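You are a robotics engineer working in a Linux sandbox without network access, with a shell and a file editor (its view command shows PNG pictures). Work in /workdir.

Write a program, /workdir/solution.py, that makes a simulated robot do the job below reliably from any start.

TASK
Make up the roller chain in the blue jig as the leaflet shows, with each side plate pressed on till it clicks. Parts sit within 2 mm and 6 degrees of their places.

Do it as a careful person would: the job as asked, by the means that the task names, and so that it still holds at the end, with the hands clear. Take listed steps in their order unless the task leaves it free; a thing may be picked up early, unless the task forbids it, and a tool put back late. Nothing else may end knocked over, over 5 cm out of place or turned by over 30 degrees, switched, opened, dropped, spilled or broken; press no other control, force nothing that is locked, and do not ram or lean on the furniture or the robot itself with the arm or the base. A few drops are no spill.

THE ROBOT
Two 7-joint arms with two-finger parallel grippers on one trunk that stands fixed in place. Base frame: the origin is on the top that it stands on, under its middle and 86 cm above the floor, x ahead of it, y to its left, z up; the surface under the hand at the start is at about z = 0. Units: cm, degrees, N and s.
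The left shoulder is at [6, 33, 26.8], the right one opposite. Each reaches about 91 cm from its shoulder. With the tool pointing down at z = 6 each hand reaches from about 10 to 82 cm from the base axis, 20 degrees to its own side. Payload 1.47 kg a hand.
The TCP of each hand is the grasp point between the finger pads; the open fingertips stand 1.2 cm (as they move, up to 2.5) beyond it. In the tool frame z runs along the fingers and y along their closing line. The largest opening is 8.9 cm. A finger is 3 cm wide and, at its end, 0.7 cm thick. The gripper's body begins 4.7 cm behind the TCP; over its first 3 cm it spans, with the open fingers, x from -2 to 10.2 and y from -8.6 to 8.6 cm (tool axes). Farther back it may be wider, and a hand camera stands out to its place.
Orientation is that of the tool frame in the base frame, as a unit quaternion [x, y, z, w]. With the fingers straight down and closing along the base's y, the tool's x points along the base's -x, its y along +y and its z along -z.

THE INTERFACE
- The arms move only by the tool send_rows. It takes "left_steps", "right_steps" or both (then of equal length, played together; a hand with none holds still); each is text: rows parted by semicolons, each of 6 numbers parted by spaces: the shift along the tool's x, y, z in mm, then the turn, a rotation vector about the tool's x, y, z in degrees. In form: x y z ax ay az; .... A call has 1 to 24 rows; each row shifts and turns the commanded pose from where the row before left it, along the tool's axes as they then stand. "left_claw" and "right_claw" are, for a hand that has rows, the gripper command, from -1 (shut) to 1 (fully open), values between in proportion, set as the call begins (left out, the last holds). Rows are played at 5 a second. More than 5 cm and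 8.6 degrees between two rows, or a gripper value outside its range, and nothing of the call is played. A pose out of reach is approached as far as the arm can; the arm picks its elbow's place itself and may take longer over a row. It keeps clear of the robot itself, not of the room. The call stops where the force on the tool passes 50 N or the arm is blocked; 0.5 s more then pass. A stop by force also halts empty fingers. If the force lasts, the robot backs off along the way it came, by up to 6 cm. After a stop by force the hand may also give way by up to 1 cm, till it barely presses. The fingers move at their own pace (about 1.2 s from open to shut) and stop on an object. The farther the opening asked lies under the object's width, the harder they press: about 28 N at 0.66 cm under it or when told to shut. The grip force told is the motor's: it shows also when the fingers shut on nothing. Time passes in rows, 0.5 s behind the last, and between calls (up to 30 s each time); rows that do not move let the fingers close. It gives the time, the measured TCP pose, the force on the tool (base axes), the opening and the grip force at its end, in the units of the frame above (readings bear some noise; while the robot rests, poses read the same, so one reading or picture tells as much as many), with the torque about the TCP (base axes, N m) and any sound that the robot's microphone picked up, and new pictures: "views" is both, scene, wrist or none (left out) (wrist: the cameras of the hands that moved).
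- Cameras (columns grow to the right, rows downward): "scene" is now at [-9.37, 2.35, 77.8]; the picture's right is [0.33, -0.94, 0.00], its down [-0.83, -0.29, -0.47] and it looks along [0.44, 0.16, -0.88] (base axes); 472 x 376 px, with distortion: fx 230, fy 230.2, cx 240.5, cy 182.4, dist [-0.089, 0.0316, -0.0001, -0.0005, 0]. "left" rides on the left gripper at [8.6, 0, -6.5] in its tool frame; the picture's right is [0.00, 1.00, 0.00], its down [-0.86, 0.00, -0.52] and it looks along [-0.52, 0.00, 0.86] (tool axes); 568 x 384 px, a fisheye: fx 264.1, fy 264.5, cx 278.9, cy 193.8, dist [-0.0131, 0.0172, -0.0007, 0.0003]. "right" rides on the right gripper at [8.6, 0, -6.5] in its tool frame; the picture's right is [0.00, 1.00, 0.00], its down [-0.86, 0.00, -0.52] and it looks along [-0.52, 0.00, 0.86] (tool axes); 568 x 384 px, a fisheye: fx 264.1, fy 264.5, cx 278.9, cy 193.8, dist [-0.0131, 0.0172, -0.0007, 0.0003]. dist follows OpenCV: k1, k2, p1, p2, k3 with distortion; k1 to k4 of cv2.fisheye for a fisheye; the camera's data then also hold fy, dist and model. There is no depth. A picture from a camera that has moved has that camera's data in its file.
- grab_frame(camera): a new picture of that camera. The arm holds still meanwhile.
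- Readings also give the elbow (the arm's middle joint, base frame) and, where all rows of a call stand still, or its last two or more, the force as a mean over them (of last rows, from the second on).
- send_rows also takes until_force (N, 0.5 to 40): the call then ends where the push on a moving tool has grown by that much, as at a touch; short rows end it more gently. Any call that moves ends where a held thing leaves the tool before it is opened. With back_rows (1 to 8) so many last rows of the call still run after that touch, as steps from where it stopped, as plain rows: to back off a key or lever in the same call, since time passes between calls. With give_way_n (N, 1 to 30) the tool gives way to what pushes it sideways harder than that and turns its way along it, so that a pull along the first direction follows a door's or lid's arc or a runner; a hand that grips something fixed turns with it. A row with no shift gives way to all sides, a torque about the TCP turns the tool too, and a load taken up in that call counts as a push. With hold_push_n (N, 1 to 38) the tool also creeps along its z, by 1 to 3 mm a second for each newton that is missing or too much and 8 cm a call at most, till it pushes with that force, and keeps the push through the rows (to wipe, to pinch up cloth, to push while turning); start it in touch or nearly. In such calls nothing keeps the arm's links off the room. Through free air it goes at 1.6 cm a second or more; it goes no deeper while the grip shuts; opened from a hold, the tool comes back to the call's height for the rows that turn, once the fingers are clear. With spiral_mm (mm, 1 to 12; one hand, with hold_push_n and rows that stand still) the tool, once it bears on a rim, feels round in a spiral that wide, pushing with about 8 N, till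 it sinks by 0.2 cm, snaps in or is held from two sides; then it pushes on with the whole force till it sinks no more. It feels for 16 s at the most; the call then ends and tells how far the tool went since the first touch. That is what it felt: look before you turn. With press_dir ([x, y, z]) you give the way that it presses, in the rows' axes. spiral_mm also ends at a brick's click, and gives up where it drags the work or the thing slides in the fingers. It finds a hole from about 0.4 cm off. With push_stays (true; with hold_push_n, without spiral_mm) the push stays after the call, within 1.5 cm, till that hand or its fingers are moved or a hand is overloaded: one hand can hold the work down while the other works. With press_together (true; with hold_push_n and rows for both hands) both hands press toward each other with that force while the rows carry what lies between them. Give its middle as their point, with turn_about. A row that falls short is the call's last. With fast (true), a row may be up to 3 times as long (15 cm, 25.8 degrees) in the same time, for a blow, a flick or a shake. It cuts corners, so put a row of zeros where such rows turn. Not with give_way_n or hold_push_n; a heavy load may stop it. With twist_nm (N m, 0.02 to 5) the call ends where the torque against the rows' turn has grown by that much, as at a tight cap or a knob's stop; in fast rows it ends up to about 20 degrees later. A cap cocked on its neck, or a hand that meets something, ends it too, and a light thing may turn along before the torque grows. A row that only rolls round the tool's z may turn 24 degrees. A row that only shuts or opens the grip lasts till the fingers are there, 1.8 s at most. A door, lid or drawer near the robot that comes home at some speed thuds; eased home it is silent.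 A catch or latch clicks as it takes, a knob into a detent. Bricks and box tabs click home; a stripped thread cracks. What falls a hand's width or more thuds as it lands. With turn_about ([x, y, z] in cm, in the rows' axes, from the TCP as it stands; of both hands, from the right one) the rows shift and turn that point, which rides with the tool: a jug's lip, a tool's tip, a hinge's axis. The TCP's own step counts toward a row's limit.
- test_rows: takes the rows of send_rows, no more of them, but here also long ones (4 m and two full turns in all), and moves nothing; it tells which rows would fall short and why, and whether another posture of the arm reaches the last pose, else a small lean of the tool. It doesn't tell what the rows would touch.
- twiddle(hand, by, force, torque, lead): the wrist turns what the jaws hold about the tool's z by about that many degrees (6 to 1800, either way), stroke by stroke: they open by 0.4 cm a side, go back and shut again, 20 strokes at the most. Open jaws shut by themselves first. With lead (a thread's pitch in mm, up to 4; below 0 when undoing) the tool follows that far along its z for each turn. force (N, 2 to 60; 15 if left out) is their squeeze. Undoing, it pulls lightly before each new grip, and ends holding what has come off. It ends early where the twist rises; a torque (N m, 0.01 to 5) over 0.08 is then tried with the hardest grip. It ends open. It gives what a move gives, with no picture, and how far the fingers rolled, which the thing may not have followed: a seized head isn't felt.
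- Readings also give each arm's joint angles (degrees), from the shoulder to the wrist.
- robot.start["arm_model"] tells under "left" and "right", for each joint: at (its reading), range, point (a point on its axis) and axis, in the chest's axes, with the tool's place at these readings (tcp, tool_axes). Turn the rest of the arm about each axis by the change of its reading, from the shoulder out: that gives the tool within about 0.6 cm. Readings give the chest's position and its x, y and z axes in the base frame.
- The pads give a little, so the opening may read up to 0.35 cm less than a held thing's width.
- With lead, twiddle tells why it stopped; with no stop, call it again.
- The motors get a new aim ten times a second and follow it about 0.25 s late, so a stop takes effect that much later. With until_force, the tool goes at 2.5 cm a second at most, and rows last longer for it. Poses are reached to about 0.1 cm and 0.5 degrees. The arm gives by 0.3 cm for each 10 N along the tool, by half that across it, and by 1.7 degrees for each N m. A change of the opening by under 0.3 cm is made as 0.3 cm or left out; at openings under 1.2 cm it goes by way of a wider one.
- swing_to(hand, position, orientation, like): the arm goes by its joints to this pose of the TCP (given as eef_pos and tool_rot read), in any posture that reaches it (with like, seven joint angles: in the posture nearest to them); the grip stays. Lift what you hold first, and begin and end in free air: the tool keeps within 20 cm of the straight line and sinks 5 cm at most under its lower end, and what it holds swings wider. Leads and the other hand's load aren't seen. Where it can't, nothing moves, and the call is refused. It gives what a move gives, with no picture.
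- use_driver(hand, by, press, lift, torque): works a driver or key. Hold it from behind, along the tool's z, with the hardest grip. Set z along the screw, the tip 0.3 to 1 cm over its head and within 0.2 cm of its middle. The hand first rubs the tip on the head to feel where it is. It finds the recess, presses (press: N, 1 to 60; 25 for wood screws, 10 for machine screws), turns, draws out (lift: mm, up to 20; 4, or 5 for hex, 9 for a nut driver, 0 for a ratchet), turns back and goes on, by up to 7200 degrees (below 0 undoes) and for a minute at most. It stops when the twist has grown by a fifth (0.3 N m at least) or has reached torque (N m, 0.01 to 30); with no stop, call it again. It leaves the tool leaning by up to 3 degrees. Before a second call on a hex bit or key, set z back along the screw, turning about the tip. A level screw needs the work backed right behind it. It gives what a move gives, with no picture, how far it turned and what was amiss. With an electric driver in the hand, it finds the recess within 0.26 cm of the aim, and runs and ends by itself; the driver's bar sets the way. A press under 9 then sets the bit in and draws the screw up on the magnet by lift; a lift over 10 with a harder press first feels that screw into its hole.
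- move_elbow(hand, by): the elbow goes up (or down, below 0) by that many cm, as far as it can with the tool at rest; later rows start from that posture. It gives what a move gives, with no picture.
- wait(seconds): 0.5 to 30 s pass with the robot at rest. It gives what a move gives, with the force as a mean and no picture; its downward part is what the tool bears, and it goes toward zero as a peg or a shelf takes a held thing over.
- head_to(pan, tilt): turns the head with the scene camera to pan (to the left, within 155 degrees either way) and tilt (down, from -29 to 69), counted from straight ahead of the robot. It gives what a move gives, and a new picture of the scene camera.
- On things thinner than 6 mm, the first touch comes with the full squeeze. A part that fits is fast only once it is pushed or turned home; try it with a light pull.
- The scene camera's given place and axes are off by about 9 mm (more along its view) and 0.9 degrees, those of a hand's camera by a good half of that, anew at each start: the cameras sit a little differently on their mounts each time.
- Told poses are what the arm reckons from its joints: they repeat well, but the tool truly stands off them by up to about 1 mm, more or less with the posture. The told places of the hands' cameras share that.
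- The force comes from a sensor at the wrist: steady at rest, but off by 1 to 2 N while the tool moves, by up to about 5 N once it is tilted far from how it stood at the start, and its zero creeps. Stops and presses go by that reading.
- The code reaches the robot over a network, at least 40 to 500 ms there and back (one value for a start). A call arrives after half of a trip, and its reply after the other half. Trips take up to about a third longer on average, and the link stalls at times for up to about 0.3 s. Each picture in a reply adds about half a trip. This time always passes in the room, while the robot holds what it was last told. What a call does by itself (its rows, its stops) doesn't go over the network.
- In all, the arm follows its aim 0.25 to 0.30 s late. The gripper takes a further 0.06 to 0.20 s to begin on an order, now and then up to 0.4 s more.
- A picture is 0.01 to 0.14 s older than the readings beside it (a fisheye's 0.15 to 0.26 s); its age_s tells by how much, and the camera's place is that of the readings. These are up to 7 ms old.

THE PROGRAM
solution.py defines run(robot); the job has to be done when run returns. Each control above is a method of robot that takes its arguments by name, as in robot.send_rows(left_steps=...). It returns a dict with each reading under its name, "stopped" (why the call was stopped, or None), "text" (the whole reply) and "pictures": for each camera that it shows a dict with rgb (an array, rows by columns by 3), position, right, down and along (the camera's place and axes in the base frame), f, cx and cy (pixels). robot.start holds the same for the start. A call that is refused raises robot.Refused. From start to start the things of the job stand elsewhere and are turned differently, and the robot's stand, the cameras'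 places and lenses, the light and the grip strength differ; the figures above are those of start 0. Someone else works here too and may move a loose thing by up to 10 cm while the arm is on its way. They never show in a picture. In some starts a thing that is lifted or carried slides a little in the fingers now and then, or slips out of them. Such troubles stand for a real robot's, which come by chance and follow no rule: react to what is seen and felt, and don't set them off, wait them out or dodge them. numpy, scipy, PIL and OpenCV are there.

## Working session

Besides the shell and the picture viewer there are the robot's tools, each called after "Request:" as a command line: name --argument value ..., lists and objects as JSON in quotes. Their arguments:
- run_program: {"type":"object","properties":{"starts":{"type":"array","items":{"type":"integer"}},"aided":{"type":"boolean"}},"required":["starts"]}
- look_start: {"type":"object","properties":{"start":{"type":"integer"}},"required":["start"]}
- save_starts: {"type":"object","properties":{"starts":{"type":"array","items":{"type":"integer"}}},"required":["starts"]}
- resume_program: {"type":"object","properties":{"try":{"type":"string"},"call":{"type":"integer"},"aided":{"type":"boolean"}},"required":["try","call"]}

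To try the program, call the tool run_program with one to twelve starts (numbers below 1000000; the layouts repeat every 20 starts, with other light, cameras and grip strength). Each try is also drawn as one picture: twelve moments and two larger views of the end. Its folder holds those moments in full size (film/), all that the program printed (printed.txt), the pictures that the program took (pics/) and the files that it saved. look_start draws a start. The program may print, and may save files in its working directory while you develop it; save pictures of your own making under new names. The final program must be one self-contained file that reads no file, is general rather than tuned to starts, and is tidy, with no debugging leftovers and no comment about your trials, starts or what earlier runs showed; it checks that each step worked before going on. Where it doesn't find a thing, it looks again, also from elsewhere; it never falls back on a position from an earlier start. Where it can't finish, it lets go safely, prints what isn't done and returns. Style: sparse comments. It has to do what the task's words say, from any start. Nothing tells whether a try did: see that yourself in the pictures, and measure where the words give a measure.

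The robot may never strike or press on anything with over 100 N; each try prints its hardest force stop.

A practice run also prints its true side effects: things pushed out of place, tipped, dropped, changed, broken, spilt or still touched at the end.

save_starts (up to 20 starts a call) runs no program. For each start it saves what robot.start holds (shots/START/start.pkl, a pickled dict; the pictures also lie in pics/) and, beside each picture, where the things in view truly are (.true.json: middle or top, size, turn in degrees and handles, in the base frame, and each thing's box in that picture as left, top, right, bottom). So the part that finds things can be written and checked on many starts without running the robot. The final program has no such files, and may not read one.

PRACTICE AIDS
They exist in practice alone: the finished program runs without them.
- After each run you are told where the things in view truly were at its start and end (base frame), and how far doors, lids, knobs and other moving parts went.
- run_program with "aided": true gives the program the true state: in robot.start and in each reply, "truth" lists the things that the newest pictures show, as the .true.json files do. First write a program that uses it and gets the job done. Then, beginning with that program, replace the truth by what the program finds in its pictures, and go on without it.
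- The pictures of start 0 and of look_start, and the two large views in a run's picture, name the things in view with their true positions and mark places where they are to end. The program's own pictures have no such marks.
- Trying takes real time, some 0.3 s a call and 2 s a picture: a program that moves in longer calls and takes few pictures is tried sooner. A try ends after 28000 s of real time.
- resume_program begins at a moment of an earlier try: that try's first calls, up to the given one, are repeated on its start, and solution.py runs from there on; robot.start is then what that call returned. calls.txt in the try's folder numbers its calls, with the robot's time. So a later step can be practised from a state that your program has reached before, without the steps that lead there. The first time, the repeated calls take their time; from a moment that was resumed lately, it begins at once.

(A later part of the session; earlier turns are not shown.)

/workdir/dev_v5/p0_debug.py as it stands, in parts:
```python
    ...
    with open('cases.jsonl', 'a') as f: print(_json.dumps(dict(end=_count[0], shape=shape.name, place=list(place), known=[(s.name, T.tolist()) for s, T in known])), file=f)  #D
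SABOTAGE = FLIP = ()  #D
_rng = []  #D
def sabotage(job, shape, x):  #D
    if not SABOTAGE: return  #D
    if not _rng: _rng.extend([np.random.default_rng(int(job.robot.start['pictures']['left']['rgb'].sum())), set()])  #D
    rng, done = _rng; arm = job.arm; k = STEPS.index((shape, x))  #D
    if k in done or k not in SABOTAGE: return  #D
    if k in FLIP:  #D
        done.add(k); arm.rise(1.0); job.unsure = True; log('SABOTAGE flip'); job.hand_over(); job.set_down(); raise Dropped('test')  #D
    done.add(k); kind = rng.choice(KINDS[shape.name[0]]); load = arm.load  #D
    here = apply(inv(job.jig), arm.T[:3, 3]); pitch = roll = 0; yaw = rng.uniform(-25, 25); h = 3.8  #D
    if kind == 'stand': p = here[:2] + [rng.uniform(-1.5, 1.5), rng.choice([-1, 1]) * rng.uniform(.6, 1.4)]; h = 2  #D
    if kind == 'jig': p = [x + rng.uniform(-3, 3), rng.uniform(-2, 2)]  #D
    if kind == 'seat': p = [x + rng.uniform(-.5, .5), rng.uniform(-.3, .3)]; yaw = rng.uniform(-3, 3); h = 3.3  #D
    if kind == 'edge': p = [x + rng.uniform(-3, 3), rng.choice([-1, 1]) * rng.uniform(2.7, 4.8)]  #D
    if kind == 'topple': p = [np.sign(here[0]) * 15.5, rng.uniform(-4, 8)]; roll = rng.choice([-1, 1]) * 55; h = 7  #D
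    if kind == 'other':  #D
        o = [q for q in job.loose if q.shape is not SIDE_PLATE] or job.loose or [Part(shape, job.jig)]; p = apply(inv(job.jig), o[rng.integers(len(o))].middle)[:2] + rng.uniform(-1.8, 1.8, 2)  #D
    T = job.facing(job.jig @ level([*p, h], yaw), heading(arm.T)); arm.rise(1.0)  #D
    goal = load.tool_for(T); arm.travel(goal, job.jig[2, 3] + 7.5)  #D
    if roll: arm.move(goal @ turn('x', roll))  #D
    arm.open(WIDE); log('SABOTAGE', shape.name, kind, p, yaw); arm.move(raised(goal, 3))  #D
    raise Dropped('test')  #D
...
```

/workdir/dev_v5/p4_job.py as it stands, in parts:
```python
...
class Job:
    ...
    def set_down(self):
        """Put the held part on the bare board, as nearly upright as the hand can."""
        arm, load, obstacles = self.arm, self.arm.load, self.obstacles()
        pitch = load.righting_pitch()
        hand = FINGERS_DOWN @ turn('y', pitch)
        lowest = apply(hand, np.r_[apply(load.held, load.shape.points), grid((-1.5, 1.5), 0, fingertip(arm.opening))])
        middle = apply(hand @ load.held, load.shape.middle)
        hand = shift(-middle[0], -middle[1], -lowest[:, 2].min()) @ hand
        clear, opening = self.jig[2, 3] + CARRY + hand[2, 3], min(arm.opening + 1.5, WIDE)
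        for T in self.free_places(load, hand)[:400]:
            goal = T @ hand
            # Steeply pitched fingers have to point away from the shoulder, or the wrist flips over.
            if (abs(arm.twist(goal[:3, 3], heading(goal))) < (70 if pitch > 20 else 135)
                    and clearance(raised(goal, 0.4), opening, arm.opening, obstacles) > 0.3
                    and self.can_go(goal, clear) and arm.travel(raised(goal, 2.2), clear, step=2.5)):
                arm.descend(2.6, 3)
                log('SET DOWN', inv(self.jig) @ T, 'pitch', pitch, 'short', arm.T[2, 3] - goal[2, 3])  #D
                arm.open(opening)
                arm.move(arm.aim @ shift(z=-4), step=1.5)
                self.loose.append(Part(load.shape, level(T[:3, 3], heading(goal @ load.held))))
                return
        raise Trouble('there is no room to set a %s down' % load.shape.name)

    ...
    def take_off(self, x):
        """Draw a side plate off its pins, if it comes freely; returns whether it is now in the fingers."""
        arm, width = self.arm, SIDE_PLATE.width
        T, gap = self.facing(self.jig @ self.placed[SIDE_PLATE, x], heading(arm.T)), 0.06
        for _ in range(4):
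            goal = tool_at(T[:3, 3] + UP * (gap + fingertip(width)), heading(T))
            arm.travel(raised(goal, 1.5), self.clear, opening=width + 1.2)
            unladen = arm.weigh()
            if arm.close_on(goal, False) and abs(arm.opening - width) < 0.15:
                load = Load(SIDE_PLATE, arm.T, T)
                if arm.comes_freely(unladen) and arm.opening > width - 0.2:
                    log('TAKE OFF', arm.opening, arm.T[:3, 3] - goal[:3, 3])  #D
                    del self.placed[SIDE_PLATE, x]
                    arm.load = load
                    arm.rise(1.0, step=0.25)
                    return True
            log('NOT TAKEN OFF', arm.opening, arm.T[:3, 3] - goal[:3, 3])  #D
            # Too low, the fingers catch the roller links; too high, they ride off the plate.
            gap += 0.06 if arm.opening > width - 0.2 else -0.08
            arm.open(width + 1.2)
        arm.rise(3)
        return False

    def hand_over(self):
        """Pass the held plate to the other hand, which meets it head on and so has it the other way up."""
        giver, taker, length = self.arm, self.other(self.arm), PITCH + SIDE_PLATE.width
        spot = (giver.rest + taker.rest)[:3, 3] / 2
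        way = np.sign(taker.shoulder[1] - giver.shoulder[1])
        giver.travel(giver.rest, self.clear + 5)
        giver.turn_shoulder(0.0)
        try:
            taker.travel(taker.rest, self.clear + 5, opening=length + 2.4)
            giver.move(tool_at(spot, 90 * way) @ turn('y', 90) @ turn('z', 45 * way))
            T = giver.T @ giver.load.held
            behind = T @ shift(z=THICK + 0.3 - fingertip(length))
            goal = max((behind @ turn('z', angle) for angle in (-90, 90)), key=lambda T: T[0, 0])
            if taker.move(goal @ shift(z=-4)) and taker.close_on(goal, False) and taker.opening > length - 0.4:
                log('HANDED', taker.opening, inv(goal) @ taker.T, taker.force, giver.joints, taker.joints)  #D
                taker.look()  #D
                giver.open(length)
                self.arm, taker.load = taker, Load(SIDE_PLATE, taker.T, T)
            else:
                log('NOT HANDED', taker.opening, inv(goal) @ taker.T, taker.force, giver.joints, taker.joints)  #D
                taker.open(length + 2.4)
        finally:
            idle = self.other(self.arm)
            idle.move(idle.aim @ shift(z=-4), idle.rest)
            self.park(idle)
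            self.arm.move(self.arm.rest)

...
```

View /workdir/pics/m.png

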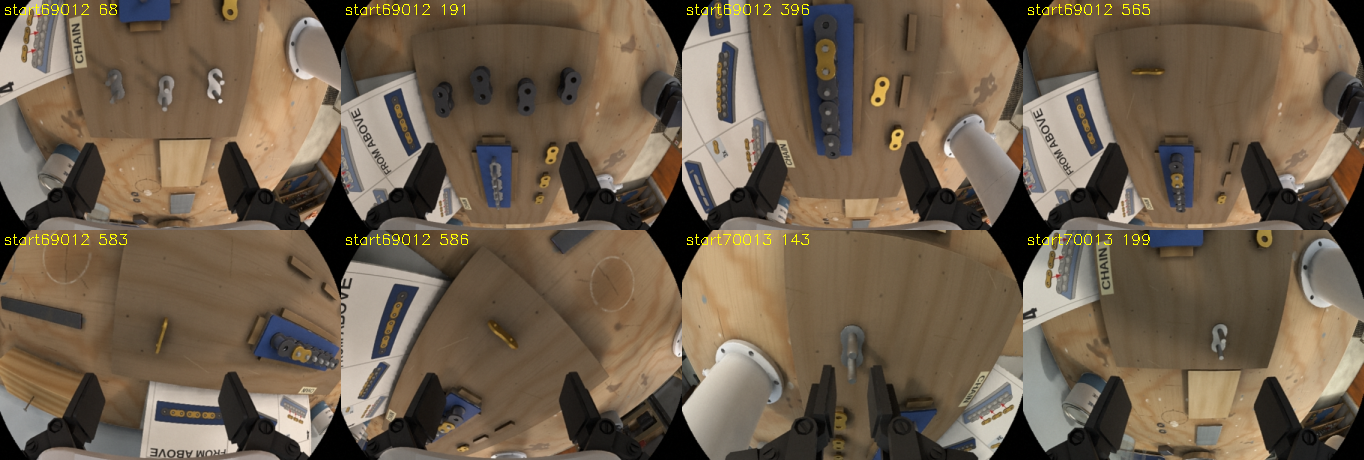

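```bash
cd /workdir && for f in $(grep -l HANDED runs/*/log.txt); do echo "$(dirname $f | cut -d/ -f2): $(grep -o -E '^(NOT HANDED|HANDED|TAKE OFF|SET DOWN|DROPPED|SABOTAGE flip|SABOTAGE)' $f | sed 's/NOT HANDED/n/;s/HANDED/H/;s/TAKE OFF/T/;s/SET DOWN/s/;s/DROPPED/D/;s/SABOTAGE flip/F/;s/SABOTAGE/x/' | tr -d '\n' | sed 's/xD/x/g')"; done; md5sum solution.py runs/033_start69012/solution.py
```

```text
016_start0: FHsDTHsFHsDTHs
016_start107: FHsDTHsFHsDTHs
016_start3: sFHsDTHsFHsDTHs
017_start103: ssssssFHsDDTDFHsDTHs
017_start13: ssDssFHsDTHsFHsDTHs
017_start8: DDFHsDTHssFHsDTHs
018_start33: xxsFHsDTHsxsTHsFHsDTHs
018_start43: xsxssFHsDxDsTDsFHsDTHss
018_start46: xsxsFHsDxsTHsFHsDTHs
019_start33: xssxsFHsDTHsxs
019_start35: xssxDsFHsDTHsxs
019_start48: xsxsFHsDTHsxs
029_start48: FHsDTHsx
029_start62: FHsDxsTHsxs
029_start63: DsFHsDxsTHsx
029_start64: FHsDxsTHsxs
029_start73: sFHsDTHsxsxs
046ddd23f0309285e7acaf265657ce73  solution.py
046ddd23f0309285e7acaf265657ce73  runs/033_start69012/solution.py
```

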